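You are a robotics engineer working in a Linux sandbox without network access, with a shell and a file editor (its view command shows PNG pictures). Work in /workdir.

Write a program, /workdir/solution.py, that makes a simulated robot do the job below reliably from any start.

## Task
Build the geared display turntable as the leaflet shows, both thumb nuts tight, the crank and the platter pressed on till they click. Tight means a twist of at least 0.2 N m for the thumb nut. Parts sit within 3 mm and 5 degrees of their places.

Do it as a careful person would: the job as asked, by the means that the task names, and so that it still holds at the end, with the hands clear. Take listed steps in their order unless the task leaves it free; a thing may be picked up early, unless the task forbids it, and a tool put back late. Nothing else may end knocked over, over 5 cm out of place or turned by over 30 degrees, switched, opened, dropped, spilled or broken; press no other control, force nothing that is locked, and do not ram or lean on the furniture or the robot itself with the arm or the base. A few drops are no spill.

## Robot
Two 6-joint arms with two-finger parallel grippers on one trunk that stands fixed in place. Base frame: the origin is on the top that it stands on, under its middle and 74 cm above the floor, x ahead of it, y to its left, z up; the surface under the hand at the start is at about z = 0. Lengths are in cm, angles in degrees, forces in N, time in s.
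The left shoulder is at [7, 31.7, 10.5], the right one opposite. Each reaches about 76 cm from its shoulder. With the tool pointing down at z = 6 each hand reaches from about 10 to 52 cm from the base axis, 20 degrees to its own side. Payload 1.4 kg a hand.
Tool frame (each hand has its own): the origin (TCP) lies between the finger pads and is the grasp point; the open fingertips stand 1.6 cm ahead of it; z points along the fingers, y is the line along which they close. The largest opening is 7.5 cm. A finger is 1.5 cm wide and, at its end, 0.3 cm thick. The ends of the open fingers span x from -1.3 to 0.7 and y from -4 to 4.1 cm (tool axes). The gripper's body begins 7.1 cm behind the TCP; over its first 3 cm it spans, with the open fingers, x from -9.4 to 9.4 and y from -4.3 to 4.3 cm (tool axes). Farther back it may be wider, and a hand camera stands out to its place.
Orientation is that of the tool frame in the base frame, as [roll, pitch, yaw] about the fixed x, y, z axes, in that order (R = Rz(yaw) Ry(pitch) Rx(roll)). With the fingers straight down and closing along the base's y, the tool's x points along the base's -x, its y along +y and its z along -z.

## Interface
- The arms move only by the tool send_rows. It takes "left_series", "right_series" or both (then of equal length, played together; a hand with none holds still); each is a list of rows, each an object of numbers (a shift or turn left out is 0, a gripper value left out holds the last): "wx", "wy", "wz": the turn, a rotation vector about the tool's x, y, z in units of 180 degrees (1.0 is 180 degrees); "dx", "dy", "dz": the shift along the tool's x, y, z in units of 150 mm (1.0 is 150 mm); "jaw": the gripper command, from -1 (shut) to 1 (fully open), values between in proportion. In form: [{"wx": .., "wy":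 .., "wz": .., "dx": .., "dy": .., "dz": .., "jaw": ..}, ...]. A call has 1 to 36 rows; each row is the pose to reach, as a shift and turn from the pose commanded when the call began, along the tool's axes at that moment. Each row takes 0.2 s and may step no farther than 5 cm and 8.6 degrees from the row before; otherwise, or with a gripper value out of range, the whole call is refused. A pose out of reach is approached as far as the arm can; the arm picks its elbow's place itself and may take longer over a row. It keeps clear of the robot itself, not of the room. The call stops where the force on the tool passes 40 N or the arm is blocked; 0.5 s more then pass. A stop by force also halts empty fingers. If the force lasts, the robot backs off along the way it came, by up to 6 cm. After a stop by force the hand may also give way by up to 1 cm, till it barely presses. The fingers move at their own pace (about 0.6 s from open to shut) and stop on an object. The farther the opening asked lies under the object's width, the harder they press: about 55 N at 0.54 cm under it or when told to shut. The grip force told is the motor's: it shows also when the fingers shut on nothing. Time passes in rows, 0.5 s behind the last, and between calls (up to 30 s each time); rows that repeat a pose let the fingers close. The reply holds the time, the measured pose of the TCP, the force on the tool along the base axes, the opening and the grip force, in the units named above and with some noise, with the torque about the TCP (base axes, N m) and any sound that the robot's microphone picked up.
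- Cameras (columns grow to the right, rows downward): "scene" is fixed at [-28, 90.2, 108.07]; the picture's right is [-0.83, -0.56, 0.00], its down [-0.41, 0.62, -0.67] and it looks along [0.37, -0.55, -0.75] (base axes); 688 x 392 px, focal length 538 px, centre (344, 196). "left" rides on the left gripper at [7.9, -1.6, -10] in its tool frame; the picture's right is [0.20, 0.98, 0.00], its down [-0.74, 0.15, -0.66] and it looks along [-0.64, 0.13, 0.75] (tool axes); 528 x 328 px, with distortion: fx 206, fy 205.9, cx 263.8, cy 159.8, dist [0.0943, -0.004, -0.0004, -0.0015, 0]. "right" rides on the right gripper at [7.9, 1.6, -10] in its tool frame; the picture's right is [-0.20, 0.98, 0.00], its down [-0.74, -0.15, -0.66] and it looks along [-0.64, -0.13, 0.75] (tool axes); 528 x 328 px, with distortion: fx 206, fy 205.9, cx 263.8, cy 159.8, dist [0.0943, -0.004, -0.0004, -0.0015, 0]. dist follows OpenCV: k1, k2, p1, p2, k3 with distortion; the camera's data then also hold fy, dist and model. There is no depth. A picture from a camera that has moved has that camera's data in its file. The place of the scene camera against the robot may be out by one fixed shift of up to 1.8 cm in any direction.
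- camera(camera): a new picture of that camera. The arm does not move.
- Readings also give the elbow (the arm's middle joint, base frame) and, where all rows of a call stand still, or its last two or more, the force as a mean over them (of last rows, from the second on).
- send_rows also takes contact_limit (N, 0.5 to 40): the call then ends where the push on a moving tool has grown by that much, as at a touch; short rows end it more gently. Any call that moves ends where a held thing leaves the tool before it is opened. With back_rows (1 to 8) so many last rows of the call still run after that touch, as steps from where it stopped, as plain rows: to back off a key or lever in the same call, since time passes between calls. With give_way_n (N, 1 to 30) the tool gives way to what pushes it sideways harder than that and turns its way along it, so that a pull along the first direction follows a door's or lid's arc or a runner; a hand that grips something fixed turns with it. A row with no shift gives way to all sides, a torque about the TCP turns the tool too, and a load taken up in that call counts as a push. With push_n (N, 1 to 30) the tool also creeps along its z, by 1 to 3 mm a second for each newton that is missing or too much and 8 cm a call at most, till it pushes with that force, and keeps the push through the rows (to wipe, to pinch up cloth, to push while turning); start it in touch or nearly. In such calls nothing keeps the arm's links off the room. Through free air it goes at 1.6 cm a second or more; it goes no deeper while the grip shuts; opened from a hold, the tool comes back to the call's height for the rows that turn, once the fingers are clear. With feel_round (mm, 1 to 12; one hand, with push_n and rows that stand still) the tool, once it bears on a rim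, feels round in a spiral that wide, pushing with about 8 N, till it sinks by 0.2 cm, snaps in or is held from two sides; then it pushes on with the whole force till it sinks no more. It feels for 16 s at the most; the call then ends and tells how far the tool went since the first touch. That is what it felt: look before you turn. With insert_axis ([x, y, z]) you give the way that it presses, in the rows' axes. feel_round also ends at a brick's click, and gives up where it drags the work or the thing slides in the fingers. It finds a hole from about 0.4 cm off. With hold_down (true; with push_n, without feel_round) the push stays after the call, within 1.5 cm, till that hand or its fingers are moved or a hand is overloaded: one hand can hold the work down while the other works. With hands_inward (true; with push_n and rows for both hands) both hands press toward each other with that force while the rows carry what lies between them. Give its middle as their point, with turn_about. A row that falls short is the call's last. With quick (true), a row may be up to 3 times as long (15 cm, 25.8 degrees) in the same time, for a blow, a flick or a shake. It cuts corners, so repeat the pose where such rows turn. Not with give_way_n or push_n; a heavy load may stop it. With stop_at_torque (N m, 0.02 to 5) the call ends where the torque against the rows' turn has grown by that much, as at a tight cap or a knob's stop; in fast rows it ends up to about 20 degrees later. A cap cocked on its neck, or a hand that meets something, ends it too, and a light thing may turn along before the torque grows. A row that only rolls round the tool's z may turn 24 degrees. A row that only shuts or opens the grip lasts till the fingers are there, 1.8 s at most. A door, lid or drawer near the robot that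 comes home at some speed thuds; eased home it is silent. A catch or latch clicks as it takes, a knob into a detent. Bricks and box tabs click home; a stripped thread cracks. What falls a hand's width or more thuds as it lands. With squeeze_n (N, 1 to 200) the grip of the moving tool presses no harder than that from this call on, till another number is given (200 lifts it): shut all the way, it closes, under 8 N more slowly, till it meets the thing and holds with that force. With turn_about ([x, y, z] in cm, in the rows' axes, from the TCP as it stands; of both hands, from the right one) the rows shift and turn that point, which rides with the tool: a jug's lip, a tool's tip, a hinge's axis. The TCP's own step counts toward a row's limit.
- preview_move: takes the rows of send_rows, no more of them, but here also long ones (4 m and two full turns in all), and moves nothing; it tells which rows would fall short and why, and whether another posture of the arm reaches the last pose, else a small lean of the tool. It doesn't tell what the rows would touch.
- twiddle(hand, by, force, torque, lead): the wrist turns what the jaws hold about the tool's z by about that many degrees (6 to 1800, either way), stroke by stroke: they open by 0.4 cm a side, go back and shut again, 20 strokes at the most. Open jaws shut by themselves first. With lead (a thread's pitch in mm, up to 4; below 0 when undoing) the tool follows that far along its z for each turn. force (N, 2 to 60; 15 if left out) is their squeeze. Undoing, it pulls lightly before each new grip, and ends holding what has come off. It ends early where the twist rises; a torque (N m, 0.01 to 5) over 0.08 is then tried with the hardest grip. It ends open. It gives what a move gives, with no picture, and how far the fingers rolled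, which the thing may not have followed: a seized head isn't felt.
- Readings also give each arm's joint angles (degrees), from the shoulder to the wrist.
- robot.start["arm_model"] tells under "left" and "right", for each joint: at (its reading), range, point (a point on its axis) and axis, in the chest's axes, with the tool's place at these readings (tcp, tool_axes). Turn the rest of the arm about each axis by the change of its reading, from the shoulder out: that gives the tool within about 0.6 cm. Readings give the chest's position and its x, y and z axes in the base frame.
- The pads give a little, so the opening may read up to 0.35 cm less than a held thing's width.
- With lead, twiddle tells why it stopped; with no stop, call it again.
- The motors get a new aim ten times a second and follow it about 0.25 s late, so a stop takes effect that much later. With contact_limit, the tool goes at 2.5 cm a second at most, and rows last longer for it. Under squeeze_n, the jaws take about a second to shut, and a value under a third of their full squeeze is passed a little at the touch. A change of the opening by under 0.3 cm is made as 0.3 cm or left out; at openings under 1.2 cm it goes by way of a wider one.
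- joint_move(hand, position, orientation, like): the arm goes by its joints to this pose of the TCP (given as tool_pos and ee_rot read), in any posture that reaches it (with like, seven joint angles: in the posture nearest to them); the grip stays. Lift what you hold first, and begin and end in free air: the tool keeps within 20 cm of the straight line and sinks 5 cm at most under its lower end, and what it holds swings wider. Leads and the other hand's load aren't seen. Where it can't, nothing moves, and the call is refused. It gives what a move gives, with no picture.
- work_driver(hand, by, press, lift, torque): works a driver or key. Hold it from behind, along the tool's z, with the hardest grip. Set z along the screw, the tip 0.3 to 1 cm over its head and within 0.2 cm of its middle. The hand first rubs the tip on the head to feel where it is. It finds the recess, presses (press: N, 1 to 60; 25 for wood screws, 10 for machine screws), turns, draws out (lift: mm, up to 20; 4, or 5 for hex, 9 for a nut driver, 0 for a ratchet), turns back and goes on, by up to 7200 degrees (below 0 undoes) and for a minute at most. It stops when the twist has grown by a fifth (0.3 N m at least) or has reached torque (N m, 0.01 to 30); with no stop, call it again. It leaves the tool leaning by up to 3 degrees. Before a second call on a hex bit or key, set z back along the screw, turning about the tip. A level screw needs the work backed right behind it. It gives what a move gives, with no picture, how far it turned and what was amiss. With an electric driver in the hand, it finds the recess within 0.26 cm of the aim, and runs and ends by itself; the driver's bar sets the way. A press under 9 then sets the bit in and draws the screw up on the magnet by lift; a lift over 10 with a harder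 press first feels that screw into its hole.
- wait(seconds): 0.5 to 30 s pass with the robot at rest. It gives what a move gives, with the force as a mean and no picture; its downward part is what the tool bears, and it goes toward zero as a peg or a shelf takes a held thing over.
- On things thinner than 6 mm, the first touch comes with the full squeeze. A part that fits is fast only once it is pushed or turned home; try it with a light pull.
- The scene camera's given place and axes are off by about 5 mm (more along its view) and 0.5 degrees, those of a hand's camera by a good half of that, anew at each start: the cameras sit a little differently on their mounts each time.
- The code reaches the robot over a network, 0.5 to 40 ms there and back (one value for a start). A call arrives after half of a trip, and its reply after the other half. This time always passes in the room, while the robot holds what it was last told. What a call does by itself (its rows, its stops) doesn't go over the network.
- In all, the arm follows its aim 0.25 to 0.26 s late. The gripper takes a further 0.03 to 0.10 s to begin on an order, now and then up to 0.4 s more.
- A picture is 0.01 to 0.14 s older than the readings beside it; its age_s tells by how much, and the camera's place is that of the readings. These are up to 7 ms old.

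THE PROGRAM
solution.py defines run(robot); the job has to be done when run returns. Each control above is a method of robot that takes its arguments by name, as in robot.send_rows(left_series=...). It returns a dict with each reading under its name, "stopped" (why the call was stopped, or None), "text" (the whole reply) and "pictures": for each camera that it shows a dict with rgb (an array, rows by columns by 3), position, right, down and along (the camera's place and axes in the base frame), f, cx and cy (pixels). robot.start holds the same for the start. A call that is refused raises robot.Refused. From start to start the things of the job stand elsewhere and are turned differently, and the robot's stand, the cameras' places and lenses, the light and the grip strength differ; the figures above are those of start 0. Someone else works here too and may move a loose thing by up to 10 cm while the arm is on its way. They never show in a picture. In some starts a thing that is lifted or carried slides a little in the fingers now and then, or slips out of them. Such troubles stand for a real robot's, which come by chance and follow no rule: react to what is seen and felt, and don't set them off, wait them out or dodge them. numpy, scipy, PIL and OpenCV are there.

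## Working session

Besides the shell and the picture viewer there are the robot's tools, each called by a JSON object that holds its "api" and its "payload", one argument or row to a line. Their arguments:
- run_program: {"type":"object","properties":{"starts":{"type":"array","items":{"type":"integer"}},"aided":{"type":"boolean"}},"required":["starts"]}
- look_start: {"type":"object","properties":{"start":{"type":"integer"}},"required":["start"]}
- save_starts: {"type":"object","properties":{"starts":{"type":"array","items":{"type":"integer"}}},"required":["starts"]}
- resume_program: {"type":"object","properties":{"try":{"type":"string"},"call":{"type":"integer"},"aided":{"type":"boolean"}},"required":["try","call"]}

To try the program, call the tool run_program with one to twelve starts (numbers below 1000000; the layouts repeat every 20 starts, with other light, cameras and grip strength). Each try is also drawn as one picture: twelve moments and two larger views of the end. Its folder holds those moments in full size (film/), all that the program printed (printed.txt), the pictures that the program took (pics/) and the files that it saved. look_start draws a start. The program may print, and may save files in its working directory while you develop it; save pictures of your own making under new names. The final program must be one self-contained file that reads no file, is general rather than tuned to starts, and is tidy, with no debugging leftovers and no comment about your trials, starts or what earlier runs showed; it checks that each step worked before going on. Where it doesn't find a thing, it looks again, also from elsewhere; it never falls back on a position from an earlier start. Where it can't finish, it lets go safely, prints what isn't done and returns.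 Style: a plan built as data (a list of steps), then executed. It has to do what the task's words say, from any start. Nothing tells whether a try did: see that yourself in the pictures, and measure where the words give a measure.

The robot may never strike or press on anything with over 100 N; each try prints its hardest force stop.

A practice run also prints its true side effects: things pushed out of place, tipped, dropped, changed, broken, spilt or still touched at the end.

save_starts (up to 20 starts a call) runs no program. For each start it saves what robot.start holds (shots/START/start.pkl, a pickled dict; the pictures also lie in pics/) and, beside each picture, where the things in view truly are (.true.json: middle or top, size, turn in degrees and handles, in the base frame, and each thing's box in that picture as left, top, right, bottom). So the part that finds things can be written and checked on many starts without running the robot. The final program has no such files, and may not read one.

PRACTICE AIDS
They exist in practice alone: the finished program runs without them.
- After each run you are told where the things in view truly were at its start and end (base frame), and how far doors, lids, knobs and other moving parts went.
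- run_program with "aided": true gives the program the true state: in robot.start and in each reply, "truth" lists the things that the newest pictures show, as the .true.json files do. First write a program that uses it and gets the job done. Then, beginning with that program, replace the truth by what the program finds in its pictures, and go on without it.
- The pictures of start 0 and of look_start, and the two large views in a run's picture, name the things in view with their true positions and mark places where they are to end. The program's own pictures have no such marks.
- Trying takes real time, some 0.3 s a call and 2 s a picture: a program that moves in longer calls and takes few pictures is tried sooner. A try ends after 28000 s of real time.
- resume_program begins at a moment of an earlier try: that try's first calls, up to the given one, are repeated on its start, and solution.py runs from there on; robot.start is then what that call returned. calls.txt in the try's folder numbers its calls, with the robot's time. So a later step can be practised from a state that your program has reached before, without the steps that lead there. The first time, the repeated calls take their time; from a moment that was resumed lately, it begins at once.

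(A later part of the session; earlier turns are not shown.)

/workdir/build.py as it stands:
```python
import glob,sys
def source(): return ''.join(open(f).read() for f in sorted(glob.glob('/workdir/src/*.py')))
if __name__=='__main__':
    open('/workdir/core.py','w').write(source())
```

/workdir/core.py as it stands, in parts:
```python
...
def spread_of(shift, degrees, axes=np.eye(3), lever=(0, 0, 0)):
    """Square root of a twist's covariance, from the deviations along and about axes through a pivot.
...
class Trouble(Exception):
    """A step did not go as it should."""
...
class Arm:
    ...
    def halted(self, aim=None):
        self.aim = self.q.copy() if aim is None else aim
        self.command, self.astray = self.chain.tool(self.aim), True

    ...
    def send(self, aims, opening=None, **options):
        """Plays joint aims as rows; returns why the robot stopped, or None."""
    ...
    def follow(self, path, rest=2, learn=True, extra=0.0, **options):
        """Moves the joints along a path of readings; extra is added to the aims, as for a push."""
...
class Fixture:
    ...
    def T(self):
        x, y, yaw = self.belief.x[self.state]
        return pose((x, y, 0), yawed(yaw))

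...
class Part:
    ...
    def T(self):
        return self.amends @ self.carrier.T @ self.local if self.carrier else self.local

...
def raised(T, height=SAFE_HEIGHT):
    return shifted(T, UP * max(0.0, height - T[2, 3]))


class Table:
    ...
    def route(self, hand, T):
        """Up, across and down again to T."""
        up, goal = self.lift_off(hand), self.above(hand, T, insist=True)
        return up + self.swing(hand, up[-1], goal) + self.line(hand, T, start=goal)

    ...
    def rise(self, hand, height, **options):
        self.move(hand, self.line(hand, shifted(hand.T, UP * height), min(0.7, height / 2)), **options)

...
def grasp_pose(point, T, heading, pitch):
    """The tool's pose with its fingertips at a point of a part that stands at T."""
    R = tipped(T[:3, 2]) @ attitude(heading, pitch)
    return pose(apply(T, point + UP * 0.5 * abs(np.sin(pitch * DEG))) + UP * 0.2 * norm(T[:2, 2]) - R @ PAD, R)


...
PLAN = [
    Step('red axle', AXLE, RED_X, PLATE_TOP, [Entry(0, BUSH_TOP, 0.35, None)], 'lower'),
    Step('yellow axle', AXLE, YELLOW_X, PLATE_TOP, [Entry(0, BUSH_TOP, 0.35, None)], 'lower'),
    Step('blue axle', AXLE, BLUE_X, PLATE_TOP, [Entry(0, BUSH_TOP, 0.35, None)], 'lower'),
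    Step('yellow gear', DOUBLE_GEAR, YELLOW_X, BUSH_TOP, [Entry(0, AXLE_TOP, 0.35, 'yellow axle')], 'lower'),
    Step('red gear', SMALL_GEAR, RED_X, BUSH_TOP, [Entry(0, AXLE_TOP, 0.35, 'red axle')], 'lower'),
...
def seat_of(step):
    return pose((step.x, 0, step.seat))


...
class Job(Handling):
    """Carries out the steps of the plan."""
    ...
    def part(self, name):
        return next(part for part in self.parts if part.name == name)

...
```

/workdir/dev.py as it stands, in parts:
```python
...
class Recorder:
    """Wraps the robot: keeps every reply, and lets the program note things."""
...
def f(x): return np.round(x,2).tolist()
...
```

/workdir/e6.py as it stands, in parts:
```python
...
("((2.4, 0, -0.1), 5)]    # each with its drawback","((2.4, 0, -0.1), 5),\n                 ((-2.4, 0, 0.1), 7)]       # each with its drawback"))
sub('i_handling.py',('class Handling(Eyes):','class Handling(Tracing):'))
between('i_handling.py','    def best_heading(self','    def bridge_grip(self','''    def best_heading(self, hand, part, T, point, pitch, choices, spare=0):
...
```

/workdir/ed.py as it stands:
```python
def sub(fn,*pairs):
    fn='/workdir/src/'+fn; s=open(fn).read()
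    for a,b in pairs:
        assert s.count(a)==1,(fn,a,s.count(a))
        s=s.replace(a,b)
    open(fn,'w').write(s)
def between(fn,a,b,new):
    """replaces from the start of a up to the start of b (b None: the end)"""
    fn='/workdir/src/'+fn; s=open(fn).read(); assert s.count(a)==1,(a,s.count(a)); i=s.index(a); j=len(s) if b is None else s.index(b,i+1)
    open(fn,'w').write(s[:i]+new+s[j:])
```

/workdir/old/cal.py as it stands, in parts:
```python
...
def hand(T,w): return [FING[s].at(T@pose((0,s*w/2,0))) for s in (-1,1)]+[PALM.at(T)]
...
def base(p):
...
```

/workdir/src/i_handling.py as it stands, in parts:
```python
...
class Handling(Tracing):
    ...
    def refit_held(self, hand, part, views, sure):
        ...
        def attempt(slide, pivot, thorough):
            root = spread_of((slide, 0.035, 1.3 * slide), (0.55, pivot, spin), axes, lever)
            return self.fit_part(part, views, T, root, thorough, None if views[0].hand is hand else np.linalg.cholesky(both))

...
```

{"api": "run_program", "payload": {
  "starts": [150,151,152,153,154,155,156,157,158,159,160,165],
  "aided": true
}}

```text
start 150: the program ran to its end; ended at 1948 s after 1084 calls; force stops 0; side effects: none; picture: runs/041_start150/film.png
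truly, at the start (base frame, cm): turntable base middle [20.9, 12.9, 2.8], turned 2.0 degrees; axle middle [22.4, 40.9, 3.0], turned -92.0 degrees; axle middle [22.3, 36.9, 3.0], turned -92.0 degrees; axle middle [22.1, 32.9, 3.0], turned -92.0 degrees; small gear middle [32.8, 46.8, 2.4], turned -92.0 degrees; double gear middle [32.6, 40.1, 1.4], turned -92.0 degrees; tall gear middle [32.8, 30.9, 3.1], turned -146.0 degrees; spacer middle [27.1, 47.4, 1.8], turned 29.0 degrees; spacer middle [27.1, 36.8, 1.8], turned -92.0 degrees; bridge middle [21.8, -11.2, 1.7], turned -99.0 degrees; thumb nut middle [28.9, -3.7, 1.2], turned -99.0 degrees; thumb nut middle [28.0, -8.8, 1.2], turned -99.0 degrees; hand crank middle [35.4, -6.2, 1.9], turned -99.0 degrees; platter middle [30.2, -19.2, 2.3], turned 26.0 degrees; gear tray middle [28.6, 39.7, 1.0], turned -92.0 degrees; platter tray middle [28.9, -12.3, 0.7], turned -99.0 degrees
truly, at the end (base frame, cm): turntable base middle [20.8, 13.0, 2.8], turned 2.0 degrees; small gear middle [16.4, 12.8, 4.1], turned -175.0 degrees; double gear middle [20.3, 13.0, 3.1], turned -151.0 degrees; tall gear middle [24.4, 13.1, 4.7], turned 167.0 degrees; spacer middle [29.6, 13.3, 2.8], turned -50.0 degrees; spacer middle [12.1, 12.6, 2.8], turned 129.0 degrees; bridge middle [20.9, 12.9, 4.3], turned 2.0 degrees; thumb nut middle [29.6, 13.3, 5.3], turned -103.0 degrees; thumb nut middle [12.1, 12.6, 5.3], turned 162.0 degrees; hand crank middle [16.4, 12.8, 6.6], turned -169.0 degrees; platter middle [24.4, 13.1, 8.2], turned 70.0 degrees; gear tray middle [28.5, 39.9, 1.0], turned -92.0 degrees; platter tray middle [28.9, -12.3, 0.7], turned -99.0 degrees; turntable leaflet middle [57.5, 15.6, 13.3], turned -84.0 degrees
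END 1084 3005 392

start 151: the program ran to its end; ended at 2001 s after 1120 calls; force stops 0; side effects: none; picture: runs/041_start151/film.png
truly, at the start (base frame, cm): turntable base middle [28.7, 0.3, 2.8], turned 175.0 degrees; axle middle [21.9, 29.5, 3.0], turned -84.0 degrees; axle middle [22.3, 25.5, 3.0], turned -84.0 degrees; axle middle [22.8, 21.5, 3.0], turned -84.0 degrees; small gear middle [31.4, 36.7, 2.4], turned -84.0 degrees; double gear middle [32.1, 30.0, 1.4], turned -84.0 degrees; tall gear middle [28.6, 21.0, 3.0], turned -60.0 degrees; spacer middle [20.6, 34.3, 1.8], turned -177.0 degrees; spacer middle [25.8, 30.9, 1.8], turned -135.0 degrees; bridge middle [22.3, -22.5, 1.7], turned -90.0 degrees; thumb nut middle [28.1, -14.0, 1.2], turned -90.0 degrees; thumb nut middle [33.3, -12.3, 1.2], turned 2.0 degrees; platter middle [32.7, -29.4, 2.3], turned 163.0 degrees; gear tray middle [28.2, 29.1, 1.0], turned -84.0 degrees; platter tray middle [29.5, -22.5, 0.7], turned -90.0 degrees; turntable leaflet middle [55.9, 5.4, 13.3], turned -96.0 degrees
truly, at the end (base frame, cm): turntable base middle [28.6, 0.3, 2.8], turned 175.0 degrees; small gear middle [33.1, 0.0, 4.1], turned 160.0 degrees; double gear middle [29.2, 0.3, 3.1], turned -109.0 degrees; tall gear middle [25.2, 0.7, 4.7], turned -88.0 degrees; spacer middle [19.9, 1.2, 2.8], turned 136.0 degrees; bridge middle [28.6, 0.4, 4.3], turned 175.0 degrees; thumb nut middle [37.4, -0.5, 5.3], turned -107.0 degrees; thumb nut middle [19.9, 1.1, 5.3], turned -39.0 degrees; hand crank middle [33.1, 0.0, 6.6], turned 117.0 degrees; platter middle [25.2, 0.7, 8.2], turned -141.0 degrees; gear tray middle [28.2, 29.1, 1.0], turned -84.0 degrees; platter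 tray middle [29.5, -22.5, 0.7], turned -90.0 degrees
second spacer: the second spacer is not where it was
END 1120 3141 387

start 152: the program ran to its end; ended at 2119 s after 1145 calls; force stops 0; side effects: none; picture: runs/041_start152/film.png
truly, at the start (base frame, cm): turntable base middle [22.9, -2.1, 2.8], turned 0.0 degrees; axle middle [22.6, 29.5, 3.0], turned -91.0 degrees; axle middle [22.5, 25.5, 3.0], turned -91.0 degrees; axle middle [22.4, 21.5, 3.0], turned -91.0 degrees; small gear middle [32.9, 35.5, 2.4], turned -91.0 degrees; double gear middle [32.8, 28.8, 1.4], turned -91.0 degrees; tall gear middle [32.9, 19.4, 3.1], turned -79.0 degrees; spacer middle [27.5, 32.2, 1.8], turned -91.0 degrees; spacer middle [23.4, 34.7, 1.8], turned 86.0 degrees; bridge middle [22.1, -21.8, 1.7], turned -95.0 degrees; thumb nut middle [27.1, -14.4, 1.2], turned -30.0 degrees; hand crank middle [35.3, -16.0, 1.9], turned -95.0 degrees; platter middle [30.7, -29.6, 2.3], turned 52.0 degrees; gear tray middle [28.8, 28.3, 1.0], turned -91.0 degrees; platter tray middle [29.2, -22.5, 0.7], turned -95.0 degrees; turntable leaflet middle [56.6, 12.2, 13.3], turned -90.0 degrees
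truly, at the end (base frame, cm): turntable base middle [22.9, -2.2, 2.8], turned 0.0 degrees; small gear middle [18.4, -2.2, 4.1], turned 179.0 degrees; double gear middle [22.4, -2.1, 3.1], turned -151.0 degrees; tall gear middle [26.3, -2.2, 4.7], turned -114.0 degrees; spacer middle [14.1, -2.1, 2.8], turned -10.0 degrees; bridge middle [22.9, -2.1, 4.3], turned 0.0 degrees; thumb nut middle [14.1, -2.1, 5.3], turned -1.0 degrees; thumb nut middle [31.7, -2.2, 5.3], turned 108.0 degrees; hand crank middle [18.4, -2.2, 6.6], turned -86.0 degrees; platter middle [26.3, -2.2, 8.2], turned -165.0 degrees; gear tray middle [28.8, 28.4, 1.0], turned -91.0 degrees; platter tray middle [29.2, -22.5, 0.7], turned -95.0 degrees; turntable leaflet middle [56.6, 12.2, 13.3], turned -90.0 degrees
red axle: the red axle is not where it was
first thumb nut: the first thumb nut is not where it was
END 1145 3297 443

start 153: the program ran to its end; ended at 2062 s after 1151 calls; force stops 0; side effects: none; picture: runs/041_start153/film.png
truly, at the start (base frame, cm): turntable base middle [28.2, 1.7, 2.8], turned 160.0 degrees; axle middle [22.2, 30.9, 3.0], turned -84.0 degrees; axle middle [22.6, 27.0, 3.0], turned -84.0 degrees; small gear middle [22.6, 36.6, 2.4], turned -122.0 degrees; double gear middle [32.4, 31.5, 1.4], turned -84.0 degrees; tall gear middle [33.2, 24.0, 3.0], turned -84.0 degrees; spacer middle [19.3, 37.4, 1.8], turned 163.0 degrees; spacer middle [27.4, 27.5, 1.8], turned -84.0 degrees; bridge middle [22.0, -20.5, 1.7], turned -99.0 degrees; thumb nut middle [29.9, -14.0, 1.2], turned 96.0 degrees; thumb nut middle [31.1, -20.0, 1.2], turned 131.0 degrees; hand crank middle [35.7, -15.6, 1.9], turned -99.0 degrees; platter middle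 [32.0, -28.9, 2.3], turned -104.0 degrees; gear tray middle [28.5, 30.6, 1.0], turned -84.0 degrees; platter tray middle [29.2, -21.6, 0.7], turned -99.0 degrees; turntable leaflet middle [53.5, 17.1, 13.3], turned -85.0 degrees
truly, at the end (base frame, cm): turntable base middle [28.3, 1.8, 2.8], turned 160.0 degrees; gear tray middle [28.5, 30.6, 1.0], turned -84.0 degrees; platter tray middle [29.2, -21.6, 0.7], turned -99.0 degrees; turntable leaflet middle [53.5, 17.1, 13.3], turned -85.0 degrees
END 1151 3262 411

start 154: the program ran to its end; ended at 2025 s after 1110 calls; force stops 0; side effects: none; picture: runs/041_start154/film.png
truly, at the start (base frame, cm): turntable base middle [27.6, 5.1, 2.8], turned 170.0 degrees; axle middle [22.3, 30.5, 3.0], turned -90.0 degrees; axle middle [22.3, 22.5, 3.0], turned -90.0 degrees; small gear middle [26.2, 28.1, 2.4], turned -43.0 degrees; double gear middle [32.5, 30.0, 1.4], turned -90.0 degrees; tall gear middle [32.5, 22.5, 3.0], turned -90.0 degrees; spacer middle [30.8, 36.5, 1.8], turned -60.0 degrees; spacer middle [25.4, 19.6, 1.8], turned -123.0 degrees; bridge middle [22.3, -22.5, 1.7], turned -90.0 degrees; thumb nut middle [28.1, -14.0, 1.2], turned -90.0 degrees; thumb nut middle [30.5, -20.5, 1.2], turned 118.0 degrees; hand crank middle [36.1, -13.2, 1.9], turned 93.0 degrees; platter middle [30.9, -27.8, 2.3], turned 89.0 degrees; gear tray middle [28.5, 29.5, 1.0], turned -90.0 degrees; platter tray middle [29.5, -22.5, 0.7], turned -90.0 degrees; turntable leaflet middle [53.6, -3.0, 13.3], turned -89.0 degrees
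truly, at the end (base frame, cm): turntable base middle [27.6, 5.1, 2.8], turned 170.0 degrees; small gear middle [32.0, 4.3, 4.1], turned -75.0 degrees; double gear middle [28.1, 5.1, 3.1], turned -142.0 degrees; tall gear middle [24.1, 5.7, 4.7], turned -133.0 degrees; spacer middle [18.9, 6.7, 2.8], turned -167.0 degrees; bridge middle [27.5, 5.1, 4.3], turned 169.0 degrees; thumb nut middle [36.2, 3.6, 5.3], turned -104.0 degrees; thumb nut middle [18.9, 6.7, 5.3], turned 99.0 degrees; hand crank middle [32.0, 4.3, 6.6], turned 72.0 degrees; platter middle [24.1, 5.7, 8.2], turned 146.0 degrees; gear tray middle [28.5, 29.5, 1.0], turned -90.0 degrees; platter tray middle [29.5, -22.5, 0.7], turned -90.0 degrees
END 1110 3209 437

start 155: the program ran to its end; ended at 2064 s after 1176 calls; force stops 0; side effects: none; picture: runs/041_start155/film.png
truly, at the start (base frame, cm): turntable base middle [22.1, 5.6, 2.8], turned 21.0 degrees; axle middle [17.6, 29.9, 3.0], turned -85.0 degrees; axle middle [17.9, 25.9, 3.0], turned -85.0 degrees; axle middle [18.3, 22.0, 3.0], turned -85.0 degrees; small gear middle [27.1, 37.1, 2.4], turned -85.0 degrees; double gear middle [27.8, 30.4, 1.4], turned -85.0 degrees; tall gear middle [25.3, 22.4, 3.0], turned -62.0 degrees; spacer middle [21.5, 36.0, 1.8], turned 97.0 degrees; spacer middle [15.7, 34.9, 1.8], turned 110.0 degrees; bridge middle [17.4, -21.2, 1.7], turned -97.0 degrees; thumb nut middle [26.5, -22.1, 1.2], turned -106.0 degrees; thumb nut middle [22.0, -21.9, 1.2], turned -14.0 degrees; hand crank middle [29.0, -14.0, 1.9], turned 148.0 degrees; platter middle [26.0, -31.1, 2.3], turned 124.0 degrees; gear tray middle [23.8, 29.5, 1.0], turned -85.0 degrees; platter tray middle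 [24.6, -22.1, 0.7], turned -97.0 degrees
truly, at the end (base frame, cm): turntable base middle [22.1, 5.6, 2.8], turned 21.0 degrees; small gear middle [17.9, 4.0, 4.1], turned -166.0 degrees; double gear middle [21.6, 5.5, 3.1], turned -140.0 degrees; tall gear middle [25.3, 6.9, 4.7], turned -86.0 degrees; spacer middle [13.9, 2.5, 2.8], turned 5.0 degrees; bridge middle [22.1, 5.6, 4.3], turned 21.0 degrees; thumb nut middle [13.9, 2.5, 5.3], turned 13.0 degrees; hand crank middle [17.9, 4.0, 6.6], turned -147.0 degrees; platter middle [25.3, 6.9, 8.2], turned -168.0 degrees; gear tray middle [23.9, 29.5, 1.0], turned -85.0 degrees; platter tray middle [24.6, -22.1, 0.7], turned -97.0 degrees
END 1176 3277 409

start 156: the program ran to its end; ended at 2027 s after 1122 calls; force stops 0; side effects: none; picture: runs/041_start156/film.png
truly, at the start (base frame, cm): turntable base middle [24.6, 1.5, 2.8], turned 177.0 degrees; small gear middle [25.8, 28.6, 2.4], turned 168.0 degrees; double gear middle [32.5, 30.0, 1.4], turned -90.0 degrees; tall gear middle [33.8, 19.8, 3.0], turned 174.0 degrees; spacer middle [30.1, 35.7, 1.8], turned 133.0 degrees; spacer middle [25.3, 22.3, 1.8], turned 111.0 degrees; bridge middle [22.3, -22.5, 1.7], turned -90.0 degrees; thumb nut middle [28.1, -14.0, 1.2], turned -90.0 degrees; thumb nut middle [28.1, -19.2, 1.2], turned -90.0 degrees; hand crank middle [35.7, -21.3, 1.9], turned -69.0 degrees; platter middle [32.9, -29.3, 2.3], turned -2.0 degrees; gear tray middle [28.5, 29.5, 1.0], turned -90.0 degrees; platter tray middle [29.5, -22.5, 0.7], turned -90.0 degrees; turntable leaflet middle [55.2, 9.0, 13.3], turned -79.0 degrees
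truly, at the end (base frame, cm): turntable base middle [24.6, 1.5, 2.8], turned 177.0 degrees; double gear middle [25.1, 1.5, 3.1], turned -162.0 degrees; bridge middle [24.5, 1.5, 4.3], turned 176.0 degrees; thumb nut middle [15.8, 2.0, 5.3], turned -63.0 degrees; thumb nut middle [33.4, 1.0, 5.3], turned 163.0 degrees; hand crank middle [29.1, 1.2, 6.6], turned 58.0 degrees; platter middle [21.1, 1.7, 8.2], turned 166.0 degrees; gear tray middle [28.5, 29.5, 1.0], turned -90.0 degrees; platter tray middle [29.5, -22.5, 0.7], turned -90.0 degrees; turntable leaflet middle [55.2, 9.0, 13.3], turned -79.0 degrees
END 1122 3207 410

start 157: the program ran to its end; ended at 2187 s after 1261 calls; force stops 0; side effects: none; picture: runs/041_start157/film.png
truly, at the start (base frame, cm): turntable base middle [29.3, 3.7, 2.8], turned -106.0 degrees; axle middle [22.3, 30.5, 3.0], turned -90.0 degrees; axle middle [22.3, 26.5, 3.0], turned -90.0 degrees; axle middle [22.3, 22.5, 3.0], turned -90.0 degrees; small gear middle [32.5, 36.7, 2.4], turned -90.0 degrees; double gear middle [32.5, 30.0, 1.4], turned -90.0 degrees; tall gear middle [32.5, 22.5, 3.0], turned -90.0 degrees; spacer middle [25.3, 30.6, 1.8], turned -36.0 degrees; spacer middle [27.3, 24.8, 1.8], turned 71.0 degrees; bridge middle [21.7, -22.5, 1.7], turned -100.0 degrees; thumb nut middle [28.9, -15.2, 1.2], turned -100.0 degrees; thumb nut middle [28.0, -20.3, 1.2], turned -100.0 degrees; hand crank middle [35.5, -14.3, 1.9], turned -11.0 degrees; platter middle [34.6, -30.4, 2.3], turned -10.0 degrees; gear tray middle [28.5, 29.5, 1.0], turned -90.0 degrees; platter tray middle [28.8, -23.8, 0.7], turned -100.0 degrees
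truly, at the end (base frame, cm): turntable base middle [29.3, 3.7, 2.8], turned -107.0 degrees; small gear middle [30.6, 8.0, 4.1], turned -152.0 degrees; double gear middle [29.4, 4.2, 3.1], turned -123.0 degrees; tall gear middle [28.3, 0.4, 4.7], turned -126.0 degrees; spacer middle [26.7, -4.7, 2.8], turned 53.0 degrees; bridge middle [29.3, 3.8, 4.3], turned -107.0 degrees; thumb nut middle [26.8, -4.7, 5.3], turned -109.0 degrees; thumb nut middle [31.8, 12.1, 5.3], turned -92.0 degrees; hand crank middle [30.6, 8.0, 6.6], turned 48.0 degrees; platter middle [28.3, 0.4, 8.2], turned -47.0 degrees; gear tray middle [28.5, 29.6, 1.0], turned -90.0 degrees; platter tray middle [28.8, -23.8, 0.7], turned -100.0 degrees; turntable leaflet middle [57.1, 10.9, 13.3], turned -100.0 degrees
bridge: the bridge does not go down
END 1261 3476 472

start 158: the program ran to its end; ended at 2017 s after 1095 calls; force stops 0; side effects: none; picture: runs/041_start158/film.png
truly, at the start (base frame, cm): turntable base middle [24.0, -1.1, 2.8], turned 10.0 degrees; small gear middle [33.4, 29.8, 2.4], turned -95.0 degrees; double gear middle [32.8, 23.2, 1.4], turned -95.0 degrees; tall gear middle [26.5, 14.1, 3.0], turned -88.0 degrees; spacer middle [27.7, 26.9, 1.8], turned -95.0 degrees; spacer middle [22.0, 29.2, 1.8], turned -87.0 degrees; bridge middle [22.6, -29.7, 1.7], turned -84.0 degrees; thumb nut middle [29.4, -19.5, 1.2], turned -112.0 degrees; thumb nut middle [35.7, -19.2, 1.2], turned 123.0 degrees; hand crank middle [29.2, -36.5, 1.9], turned -27.0 degrees; platter middle [37.6, -36.0, 2.3], turned 11.0 degrees; platter tray middle [29.8, -28.9, 0.7], turned -84.0 degrees; gear tray middle [28.8, 23.0, 1.0], turned -95.0 degrees; turntable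 leaflet middle [55.3, -8.4, 13.3], turned -92.0 degrees
truly, at the end (base frame, cm): turntable base middle [24.0, -1.1, 2.8], turned 10.0 degrees; small gear middle [19.5, -2.0, 4.1], turned -169.0 degrees; double gear middle [23.5, -1.3, 3.1], turned -143.0 degrees; spacer middle [15.3, -2.7, 2.8], turned -174.0 degrees; bridge middle [24.0, -1.2, 4.3], turned 10.0 degrees; thumb nut middle [15.3, -2.7, 5.3], turned -93.0 degrees; hand crank middle [19.5, -2.0, 6.6], turned 56.0 degrees; platter middle [27.4, -0.5, 8.2], turned 51.0 degrees; platter tray middle [29.8, -28.9, 0.7], turned -84.0 degrees; gear tray middle [28.8, 23.0, 1.0], turned -95.0 degrees; turntable leaflet middle [55.3, -8.4, 13.3], turned -92.0 degrees
END 1095 3268 441

start 159: the program ran to its end; ended at 2068 s after 1108 calls; force stops 0; side effects: none; picture: runs/041_start159/film.png
truly, at the start (base frame, cm): turntable base middle [26.1, 3.2, 2.8], turned -28.0 degrees; small gear middle [33.5, 35.5, 2.4], turned -92.0 degrees; double gear middle [33.2, 28.8, 1.4], turned -92.0 degrees; tall gear middle [32.9, 21.4, 3.0], turned -92.0 degrees; spacer middle [27.9, 32.4, 1.8], turned -92.0 degrees; spacer middle [26.7, 19.5, 1.8], turned -4.0 degrees; bridge middle [21.4, -20.1, 1.7], turned -104.0 degrees; thumb nut middle [29.1, -13.2, 1.2], turned -104.0 degrees; thumb nut middle [27.8, -18.3, 1.2], turned -104.0 degrees; hand crank middle [35.4, -16.4, 1.9], turned -104.0 degrees; platter middle [28.3, -26.4, 2.3], turned -37.0 degrees; gear tray middle [29.2, 28.5, 1.0], turned -92.0 degrees; platter tray middle [28.4, -21.8, 0.7], turned -104.0 degrees; turntable leaflet middle [55.6, 0.1, 13.3], turned -96.0 degrees
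truly, at the end (base frame, cm): turntable base middle [26.1, 3.2, 2.8], turned -27.0 degrees; small gear middle [22.1, 5.3, 4.1], turned -169.0 degrees; double gear middle [25.7, 3.5, 3.1], turned -145.0 degrees; tall gear middle [29.2, 1.6, 4.7], turned -131.0 degrees; spacer middle [18.3, 7.3, 2.8], turned -178.0 degrees; spacer middle [33.9, -0.9, 2.8], turned 2.0 degrees; bridge middle [26.1, 3.3, 4.3], turned -28.0 degrees; thumb nut middle [33.9, -0.8, 5.3], turned -40.0 degrees; thumb nut middle [18.3, 7.3, 5.3], turned -128.0 degrees; hand crank middle [22.1, 5.3, 6.6], turned -31.0 degrees; platter middle [29.2, 1.6, 8.2], turned 8.0 degrees; gear tray middle [29.2, 28.5, 1.0], turned -92.0 degrees; platter tray middle [28.4, -21.8, 0.7], turned -104.0 degrees
END 1108 3342 471

start 160: the program ran to its end; ended at 2458 s after 1565 calls; force stops 0; side effects: none; picture: runs/041_start160/film.png
truly, at the start (base frame, cm): turntable base middle [21.4, 14.0, 2.8], turned -41.0 degrees; axle middle [22.1, 39.8, 3.0], turned -85.0 degrees; axle middle [22.5, 35.8, 3.0], turned -85.0 degrees; axle middle [22.8, 31.8, 3.0], turned -85.0 degrees; small gear middle [31.8, 46.8, 2.4], turned -85.0 degrees; double gear middle [32.3, 40.2, 1.4], turned -85.0 degrees; tall gear middle [33.0, 32.7, 3.0], turned -85.0 degrees; spacer middle [20.5, 42.3, 1.8], turned -108.0 degrees; spacer middle [25.7, 42.5, 1.8], turned -96.0 degrees; bridge middle [21.8, -14.6, 1.7], turned -94.0 degrees; thumb nut middle [26.4, -16.5, 1.2], turned 171.0 degrees; thumb nut middle [27.8, -11.7, 1.2], turned -94.0 degrees; hand crank middle [29.7, -4.8, 1.9], turned 113.0 degrees; platter middle [32.8, -20.5, 2.3], turned -94.0 degrees; platter tray middle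 [29.0, -15.1, 0.7], turned -94.0 degrees; gear tray middle [28.4, 39.3, 1.0], turned -85.0 degrees
truly, at the end (base frame, cm): turntable base middle [21.4, 14.0, 2.8], turned -41.0 degrees; small gear middle [18.0, 17.0, 4.1], turned -162.0 degrees; double gear middle [21.0, 14.4, 3.1], turned -155.0 degrees; tall gear middle [24.0, 11.7, 4.7], turned -147.0 degrees; spacer middle [28.0, 8.2, 2.8], turned 106.0 degrees; spacer middle [14.8, 19.8, 2.8], turned 133.0 degrees; bridge middle [21.4, 14.0, 4.3], turned -42.0 degrees; thumb nut middle [14.8, 19.8, 5.3], turned 143.0 degrees; thumb nut middle [28.0, 8.2, 5.3], turned 149.0 degrees; hand crank middle [18.0, 17.0, 6.6], turned 150.0 degrees; platter middle [24.0, 11.7, 8.2], turned -41.0 degrees; gear tray middle [28.4, 39.4, 1.0], turned -85.0 degrees; platter tray middle [29.0, -15.1, 0.7], turned -94.0 degrees; turntable leaflet middle [55.4, 20.1, 13.3], turned -100.0 degrees
red axle: the red axle does not go on
END 1565 3982 482

start 165: the program ran to its end; ended at 2041 s after 1059 calls; force stops 0; side effects: none; picture: runs/041_start165/film.png
truly, at the start (base frame, cm): turntable base middle [22.0, -3.7, 2.8], turned 175.0 degrees; small gear middle [32.5, 26.7, 2.4], turned -90.0 degrees; double gear middle [32.5, 20.0, 1.4], turned -90.0 degrees; tall gear middle [32.5, 12.5, 3.0], turned -90.0 degrees; spacer middle [23.1, 24.1, 1.8], turned 28.0 degrees; spacer middle [25.9, 14.2, 1.8], turned -62.0 degrees; bridge middle [22.6, -33.0, 1.7], turned -83.0 degrees; thumb nut middle [28.5, -30.0, 1.2], turned 70.0 degrees; thumb nut middle [33.2, -20.7, 1.2], turned -49.0 degrees; hand crank middle [35.7, -26.8, 1.9], turned -118.0 degrees; platter middle [34.6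, -36.8, 2.3], turned -83.0 degrees; platter tray middle [29.8, -32.2, 0.7], turned -83.0 degrees; gear tray middle [28.5, 19.5, 1.0], turned -90.0 degrees; turntable leaflet middle [54.8, 2.2, 13.3], turned -91.0 degrees
truly, at the end (base frame, cm): turntable base middle [22.0, -3.8, 2.8], turned 175.0 degrees; thumb nut middle [30.7, -4.5, 5.3], turned 122.0 degrees; thumb nut middle [13.2, -3.0, 5.3], turned -4.0 degrees; platter middle [18.5, -3.4, 8.2], turned -9.0 degrees; platter tray middle [29.8, -32.1, 0.7], turned -83.0 degrees; gear tray middle [28.7, 19.7, 1.0], turned -89.0 degrees
END 1059 3301 491
```

```bash
cd /workdir; awk '/STEP 0/,/STEP 1 /' runs/041_start160/log.txt | grep -v leeway | cut -c1-140; echo; awk '/STEP 0/,/STEP 1 /' runs/041_start152/log.txt | grep -v leeway| head -12 | cut -c1-140
```

```text
STEP 0 red axle 54 313 49
  grip 2 ('left', [0.0, 0.0, 2.6], 0, 35.18, -48.07)
   stands 59 True [20.86, 40.34, 0.83] 0.32 err [-1.24, 0.53, -0.03]
   stands 62 True [20.88, 40.32, 0.86] 0.36 err [-1.21, 0.5, -0.0]
   stands 64 True [20.89, 40.32, 0.88] 0.26 err [-1.2, 0.51, 0.02]
  pick 57 67 0.46
  post 71 True [12.27, 0.24, 9.03]
   held 73 2 0.60 [-4.82, -0.01, 4.26] 0.35 err [-0.4, 0.11, 0.1] tilt 0.0 [0.36, -0.0, 4.19] *
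   held 76 2 0.60 [-3.95, -0.09, 2.97] 3.24 err [-0.23, 0.09, -0.1] tilt 3.0 [0.3, 0.01, 4.2] 
   held 82 2 0.59 [-4.47, 0.04, 2.7] 0.56 err [-0.45, 0.12, 0.14] tilt 1.0 [0.38, 0.01, 4.17] 
   held 91 2 0.61 [-4.32, 0.07, 2.59] 0.74 err [-0.45, 0.02, 0.13] tilt 1.0 [0.37, 0.01, 4.16] 
   held 95 2 0.58 [-4.37, -0.12, 2.6] 0.53 err [-0.48, 0.11, 0.14] tilt 1.0 [0.39, 0.01, 4.16] 
   held 100 2 0.67 [-4.48, -0.1, 2.26] 0.72 err [-0.47, 0.05, 0.1] tilt 0.0 [0.41, 0.01, 4.18] 
   held 103 2 0.56 [-4.47, -0.09, 2.69] 0.78 err [-0.46, 0.05, 0.03] tilt 1.0 [0.39, 0.01, 4.19] 
   held 114 2 0.60 [-3.98, -0.05, 2.64] 0.83 err [-0.31, 0.12, -0.02] tilt 1.0 [0.3, 0.01, 4.19] 
   held 122 2 0.57 [-4.12, -0.0, 2.62] 0.26 err [-0.37, 0.1, -0.04] tilt 1.0 [0.32, 0.01, 4.21] 
   held 125 2 0.54 [-4.29, -0.04, 2.79] 0.13 err [-0.45, 0.13, 0.13] tilt 1.0 [0.37, -0.0, 4.18] 
   held 133 2 0.62 [-4.39, 0.0, 2.26] 1.91 err [-0.41, 0.08, 0.0] tilt 2.0 [0.37, -0.01, 4.18] 
   held 136 2 0.52 [-4.46, 0.02, 2.71] 2.17 err [-0.47, 0.1, 0.15] tilt 2.0 [0.37, -0.0, 4.17] 
   held 148 2 0.59 [-4.52, 0.02, 2.51] 0.92 err [-0.44, 0.04, 0.05] tilt 2.0 [0.38, -0.01, 4.19] 
   held 153 2 0.66 [-4.54, -0.08, 2.57] 0.93 err [-0.45, 0.07, 0.11] tilt 2.0 [0.38, -0.01, 4.18] 
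   held 156 2 0.65 [-4.53, -0.07, 2.55] 1.0 err [-0.44, 0.09, 0.09] tilt 2.0 [0.38, -0.01, 4.19] 
   held 160 2 0.63 [-4.62, -0.03, 2.22] 0.32 err [-0.43, 0.04, 0.06] tilt 0.0 [0.37, 0.01, 4.18] 
   held 163 2 0.60 [-4.67, -0.06, 2.79] 0.53 err [-0.46, 0.02, 0.13] tilt 0.0 [0.36, -0.02, 4.18] 
   held 172 2 0.55 [-4.35, -0.02, 2.65] 0.17 err [-0.44, 0.07, 0.09] tilt 1.0 [0.38, -0.0, 4.18] 
   held 183 2 0.56 [-4.33, -0.03, 2.62] 0.13 err [-0.42, 0.06, 0.06] tilt 1.0 [0.38, 0.0, 4.18] 
   held 191 2 0.60 [-4.16, 0.01, 2.52] 0.59 err [-0.28, 0.1, -0.04] tilt 1.0 [0.3, 0.02, 4.19] 
   held 196 2 0.69 [-4.61, -0.02, 2.28] 1.45 err [-0.37, 0.05, 0.01] tilt 1.0 [0.35, -0.0, 4.17] 
  enter 74 197 TROUBLE the red axle does not go on
  post 207 True [19.57, -0.46, 9.26]
   held 209 2 0.69 [-4.6, 0.11, 4.31] 0.14 err [-0.06, 0.07, 0.05] tilt 0.0 [0.03, 0.02, 4.12] *
   held 212 2 0.76 [-4.08, 0.01, 3.16] 3.01 err [-0.08, 0.02, 0.1] tilt 3.0 [0.03, 0.01, 4.11] 
   held 217 2 0.77 [-4.3, -0.02, 2.69] 1.46 err [-0.03, 0.04, 0.13] tilt 1.0 [0.01, 0.03, 4.09] 
   held 222 2 0.76 [-4.53, -0.01, 1.63] 1.51 err [-0.01, 0.03, 0.07] tilt 2.0 [-0.0, -0.0, 4.12] 
  enter 210 222 [-4.53, -0.01, 1.63] 1.51 err [-0.01, 0.03, 0.07] tilt 2.0
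   held 226 2 0.64 [-4.53, -0.01, 1.0] 0.9 err [-0.03, 0.03, 0.04] tilt 1.0 [0.02, 0.0, 4.11] 
  lower 222 226 [-4.53, -0.01, 1.0] 0.9 err [-0.03, 0.03, 0.04] tilt 1.0
  let_go 226 231 [-4.55, 0.04, 0.99] 0.27 err [-0.09, 0.09, 0.03] tilt 0.0
STEP 1 yellow axle 231 615 82

STEP 0 red axle 54 304 47
  grip 2 ('left', [0.0, 0.0, 2.6], 0, 1.47, -67.14)
   stands 58 False [22.21, 30.33, 0.8] 0.0 err [-0.39, 0.83, -0.06]
  pick 56 58 TROUBLE the red axle is not where it was
   study 64 68 [22.21, 30.33, 0.8] [True, True]
  search 64 68 [22.1, 30.12, 0.8] 0.21 err [-0.51, 0.62, -0.06, 1.32, 0.21, 0.0]
  grip 2 ('left', [0.0, 0.0, 2.6], 0, 15.44, -67.6)
   stands 73 True [22.0, 30.03, 0.75] 0.54 err [-0.61, 0.51, -0.11]
   stands 76 True [22.0, 29.99, 0.74] 0.58 err [-0.61, 0.47, -0.12]
   stands 78 True [21.98, 29.97, 0.76] 0.47 err [-0.62, 0.46, -0.1]
  pick 71 81 0.47
  post 85 True [35.37, -15.73, 8.64]
```

```bash
cd /workdir && awk '/STEP 8/,/STEP 9 /' runs/041_start157/log.txt | grep -v leeway | cut -c1-140; for f in runs/041*/log.txt; do echo $f $(grep -c wiggle $f) $(awk '/^  enter/{printf "%d ", $3-$2}' $f); done
```

```text
STEP 8 bridge 511 1287 168
  grip 2 ('left', [-4.5, 0.0, -0.3], 20, -100.68, -106.69)
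   stands 540 True [20.48, -22.85, 1.66] 1.01 err [-1.22, -0.35, 0.21]
   stands 543 True [20.49, -22.82, 1.83] 1.29 err [-1.21, -0.32, 0.38]
   stands 545 True [20.49, -22.78, 1.8] 1.17 err [-1.22, -0.28, 0.35]
  pick 537 559 2.52
  post 563 True [16.94, -5.07, 12.55]
   held 565 2 0.80 [-0.51, 0.0, 9.05] 0.52 err [-0.1, 0.02, 0.21] tilt 1.0 [-4.0, 0.04, 2.93] *
   held 572 2 0.83 [-0.1, 0.16, 8.07] 1.38 err [-0.08, 0.06, 0.12] tilt 2.0 [-4.0, 0.03, 2.93] 
   held 580 2 0.82 [-0.01, 0.02, 7.48] 0.73 err [-0.01, 0.02, 0.13] tilt 1.0 [-4.0, 0.03, 2.94] 
   held 585 2 0.79 [-0.15, -0.08, 6.61] 1.04 err [-0.18, 0.02, 0.26] tilt 0.0 [-4.0, 0.04, 2.92] 
  enter 570 585 [-0.15, -0.08, 6.61] 1.04 err [-0.18, 0.02, 0.26] tilt 0.0
   held 587 2 0.81 [-0.05, -0.09, 6.5] 1.06 err [-0.08, 0.01, 0.15] tilt 0.0 [-4.0, 0.03, 2.94] 
   held 600 2 0.81 [0.01, 0.04, 6.48] 0.91 err [-0.09, 0.01, 0.13] tilt 0.0 [-3.99, 0.03, 2.94] 
   held 614 2 0.83 [0.0, 0.03, 6.48] 0.97 err [-0.09, 0.0, 0.13] tilt 0.0 [-3.99, 0.01, 2.94] 
   held 628 2 0.82 [0.13, -0.04, 6.52] 1.25 err [-0.09, 0.01, 0.17] tilt 0.0 [-3.99, 0.01, 2.95] 
   held 645 2 0.83 [-0.04, -0.07, 5.37] 2.78 err [-0.06, 0.04, 0.12] tilt 2.0 [-3.99, 0.0, 2.96] 
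  enter 585 645 [-0.04, -0.07, 5.37] 2.78 err [-0.06, 0.04, 0.12] tilt 2.0
   held 652 2 0.73 [-0.33, -0.03, 4.44] 4.38 err [-0.33, -0.02, 0.29] tilt 3.0 [-3.84, -0.03, 2.66] *
    wiggle 654 (3.5, 1.5)
   held 658 2 0.68 [-0.32, -0.01, 4.38] 4.49 err [-0.32, 0.0, 0.23] tilt 3.0 [-3.83, -0.04, 2.69] 
    wiggle 660 (3.5, 1.5)
   held 664 2 0.68 [-0.32, -0.0, 4.38] 4.55 err [-0.32, 0.01, 0.23] tilt 3.0 [-3.83, -0.04, 2.7] 
    wiggle 666 (3.5, 2)
   held 670 2 0.70 [-0.32, -0.02, 4.38] 4.67 err [-0.32, -0.0, 0.23] tilt 3.0 [-3.82, -0.04, 2.72] 
    wiggle 672 (3.5, 2)
   held 676 2 0.65 [-0.26, -0.0, 4.38] 4.85 err [-0.27, 0.01, 0.23] tilt 4.0 [-3.81, -0.03, 2.72] 
    wiggle 678 (3.5, 2.5)
   held 682 2 0.63 [-0.31, -0.03, 4.55] 5.33 err [-0.32, -0.01, 0.4] tilt 4.0 [-3.87, -0.07, 2.64] 
    wiggle 684 (3.5, 2.5)
   held 688 2 0.64 [-0.34, -0.03, 4.55] 5.44 err [-0.35, -0.01, 0.4] tilt 4.0 [-3.86, -0.07, 2.66] 
    wiggle 690 (3.5, 3)
   held 694 2 0.61 [-0.31, 0.0, 4.58] 5.75 err [-0.32, 0.02, 0.43] tilt 4.0 [-3.87, -0.04, 2.65] 
    wiggle 696 (3.5, 3)
  rock 645 696 TROUBLE the bridge does not go down
  post 706 True [20.61, -10.21, 12.68]
   held 708 2 0.75 [-0.21, -0.07, 9.0] 0.95 err [-0.04, 0.08, 0.15] tilt 2.0 [-3.93, -0.03, 2.98] *
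   held 716 2 0.76 [-0.02, 0.03, 8.03] 1.29 err [-0.01, 0.03, 0.08] tilt 2.0 [-3.94, -0.02, 2.99] 
   held 731 2 0.79 [0.06, 0.08, 7.59] 0.86 err [-0.04, 0.04, 0.14] tilt 2.0 [-3.94, -0.02, 2.99] 
   held 734 2 0.79 [0.03, 0.03, 7.58] 0.75 err [0.03, 0.03, 0.14] tilt 2.0 [-3.94, -0.02, 2.99] 
   held 739 2 0.77 [-0.05, -0.04, 6.57] 1.27 err [-0.07, 0.06, 0.13] tilt 1.0 [-3.93, -0.01, 2.99] 
  enter 714 739 [-0.05, -0.04, 6.57] 1.27 err [-0.07, 0.06, 0.13] tilt 1.0
   held 741 2 0.82 [-0.02, -0.05, 6.56] 1.26 err [-0.05, 0.05, 0.11] tilt 1.0 [-3.93, -0.02, 3.0] 
   held 755 2 0.82 [-0.02, 0.08, 6.34] 1.52 err [-0.02, 0.08, 0.09] tilt 1.0 [-3.93, -0.02, 3.0] 
   held 762 2 0.81 [0.01, 0.0, 6.37] 0.58 err [-0.02, 0.09, 0.12] tilt 2.0 [-3.94, -0.03, 3.01] 
   held 766 2 0.84 [-0.04, -0.07, 5.69] 0.74 err [-0.06, 0.03, 0.15] tilt 1.0 [-3.93, -0.03, 2.99] 
  enter 739 766 [-0.04, -0.07, 5.69] 0.74 err [-0.06, 0.03, 0.15] tilt 1.0
   held 773 2 0.77 [-0.03, -0.04, 4.66] 2.13 err [-0.06, 0.06, 0.01] tilt 1.0 [-3.93, -0.0, 2.98] 
    wiggle 775 (3.5, 1.5)
   held 779 2 0.83 [-0.15, 0.05, 4.23] 2.23 err [-0.05, 0.09, 0.09] tilt 1.0 [-3.96, -0.03, 2.92] 
  rock 766 779 [-0.15, 0.05, 4.23] 2.23 err [-0.05, 0.09, 0.09] tilt 1.0
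  let_go 779 784 [-0.13, 0.02, 4.27] 0.52 err [-0.03, 0.05, 0.12] tilt 0.0
STEP 9 first thumb nut 784 2028 277
runs/041_start150/log.txt 1 11 22 16 32 20 27 11 18 26 27 24 17 31 25
runs/041_start151/log.txt 0 28 14 18 28 10 30 27 18 41 33 20 12 20 15
runs/041_start152/log.txt 1 20 29 28 16 35 19 22 36 25 41 11 20 35 20
runs/041_start153/log.txt 0 29 15 22 18 30 15 63 15 24 44 26 20 15 22
runs/041_start154/log.txt 1 20 27 21 24 19 28 35 11 22 28 24 22 17 26
runs/041_start155/log.txt 1 25 22 27 13 28 22 15 23 27 26 21 34 30 20
runs/041_start156/log.txt 1 26 23 37 31 25 35 33 17 28 29 17 21 17 17
runs/041_start157/log.txt 9 20 21 23 24 24 23 21 22 15 60 25 27 30 11 15 17
runs/041_start158/log.txt 1 18 30 32 30 24 30 17 25 20 27 16 18 23 16
runs/041_start159/log.txt 1 32 13 14 13 26 31 20 43 42 61 22 12 15 28
runs/041_start160/log.txt 1 123 12 17 19 18 21 25 12 22 14 15 24 17 20 35
runs/041_start165/log.txt 1 31 25 28 14 25 45 15 11 18 36 23 11 20 15
```

```bash
cd /workdir && python - <<'E'
from ed import sub
sub('i_handling.py',("""            root = spread_of((slide, 0.035, 1.3 * slide), (0.55, pivot, spin), axes, lever)
""","""            root = spread_of((slide / 2 if wary else slide, 0.035, 1.3 * slide), (0.55, pivot, spin), axes, lever)
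"""))
E
python build.py; cat exp2.py; for r in runs/029_*; do echo $r; cut -c1-150 $r/printed.txt | uniq -c | head -12; done; grep -n "left the tool" -B3 -A3 runs/036_start111/log.txt | cut -c1-150 | head -40; cat runs/036_start111/printed.txt | cut -c1-150
```

```text
import dev,core,numpy as np
from core import *
def main(R,axles=1,others=2,**kw):
    rng=np.random.default_rng(int(abs(R.start['left_tool_pos'][0]*1e3+R.start['right_joint angles'][1]*1e4)))
    drops={PLAN[k].name for k in list(rng.choice(3,axles,replace=False))+list(rng.choice(np.arange(3,13),others,replace=False))}
    orig=Job.approach
    def approach(W,step,part):
        if step.name in drops:
            drops.discard(step.name); hand,grip=part.carrier,part.grip
            way=W.route(hand,raised(grasp_pose(grip.point,W.base.T@seat_of(step),grip.placing,grip.pitch)))
            cut=int(rng.integers(1,min(len(way)-2,8))) if rng.random()<.8 else int(rng.integers(1,len(way)-2))
            hand.follow(way[:cut+1],rest=0); hand.follow(way[cut+1:cut+3],opening=part.kind.width+2.5); hand.send([hand.aim]*3,opening=0); hand.halted()
            raise Trouble('forced drop at %s'%dev.f(hand.T[:3,3]))
        return orig(W,step,part)
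    Job.approach=approach
    dev.main(R,**kw)
runs/029_core.py
runs/029_start64
      1 yellow axle: forced drop at [27.4, 6.74, 15.71]
      1 blue gear: forced drop at [30.32, 0.31, 14.83]
      1 blue gear: the blue gear is not where it was
      1 platter: forced drop at [35.51, -36.05, 13.38]
      1 END 1211 3460 448
runs/029_start65
      1 blue axle: forced drop at [22.31, 8.47, 13.71]
      5 blue axle: no grip serves for the blue axle
      1 GAVE UP 2
      1 END 272 567 166
runs/029_start66
      1 yellow axle: forced drop at [26.6, 28.99, 13.55]
      1 blue gear: forced drop at [32.55, 20.85, 13.4]
      1 platter: forced drop at [33.91, -17.49, 14.6]
      1 END 1099 3145 399
runs/029_start67
      1 red axle: forced drop at [23.88, 29.02, 13.94]
      5 red axle: the left hand was stopped: out of reach
      1 GAVE UP 0
      1 END 134 234 46
runs/029_start68
      1 yellow axle: forced drop at [26.45, 24.52, 14.36]
      1 yellow axle: the left hand was stopped: stopped in row 4 (left hand): the held thing left the tool; the commanded pose is now the measured one
      1 yellow axle: no grip serves for the yellow axle
      1 yellow axle: the fingers missed the yellow axle
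      2 yellow axle: the left hand was stopped: out of reach
      1 GAVE UP 1
      1 END 259 525 127
runs/029_start69
      1 yellow axle: forced drop at [19.7, 23.98, 14.59]
      2 yellow axle: no grip serves for the yellow axle
      2 yellow axle: the fingers missed the yellow axle
      1 yellow axle: no grip serves for the yellow axle
      1 GAVE UP 1
      1 END 214 505 150
294-  tighten 1414 1421 False
295-  tighten 1430 1437 False
296-  tighten 1445 1452 False
297:  screw 1311 1454 TROUBLE the right hand was stopped: stopped in row 12 (right hand): the held thing left the tool; the commanded pose is now the 
298-  strokes right 10 [128.11, -39.89]
299-  tighten 1471 1480 True
300-  screw 1460 1481 [-8.8, 0.0, 4.7] 0.0 err [-0.06, -0.04, 0.1] tilt 0.0
second spacer: the left hand was stopped: stopped in row 5 (left hand): the held thing left the tool; the commanded pose is now the measured one
first thumb nut: the right hand was stopped: stopped in row 12 (right hand): the held thing left the tool; the commanded pose is now the measured one
END 1767 5368 906cut: runs/029_core.py/printed.txt: Not a directory
```

```bash
cd /workdir && cat > exp6.py <<'E'
import dev,core,numpy as np
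from core import *
def main(R,axles=0,others=4,**kw):
    rng=np.random.default_rng(int(abs(R.start['left_tool_pos'][0]*1e3+R.start['right_joint angles'][1]*1e4)))
    drops={PLAN[k].name for k in list(rng.choice(3,axles,replace=False))+list(rng.choice(np.arange(3,13),others,replace=False))}
    orig=Job.approach
    def approach(W,step,part):
        if step.name in drops:
            drops.discard(step.name); hand,grip=part.carrier,part.grip
            if rng.random()<.8:
                h=rng.uniform(.3,6); W.rise(hand,h); hand.send([hand.aim]*2,opening=part.kind.width+1); W.rise(hand,2)
            else:
                way=W.route(hand,raised(grasp_pose(grip.point,W.base.T@seat_of(step),grip.placing,grip.pitch)))
                cut=int(rng.integers(1,len(way)-2)); h=99
                hand.follow(way[:cut+1],rest=0); hand.follow(way[cut+1:cut+3],opening=part.kind.width+2.5)
            W.rise(hand,3); hand.send([hand.aim]*3,opening=0); hand.halted()
            raise Trouble('forced drop %.1f at %s'%(h,dev.f(hand.T[:3,3])))
        return orig(W,step,part)
    Job.approach=approach
    dev.main(R,**kw)
E
cat > solution.py <<'E'
import sys; sys.path.insert(0,'/workdir')
import dev,exp6
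def run(robot): exp6.main(dev.Recorder(robot),axles=0,others=5)
E
```

```text
(no output)
```

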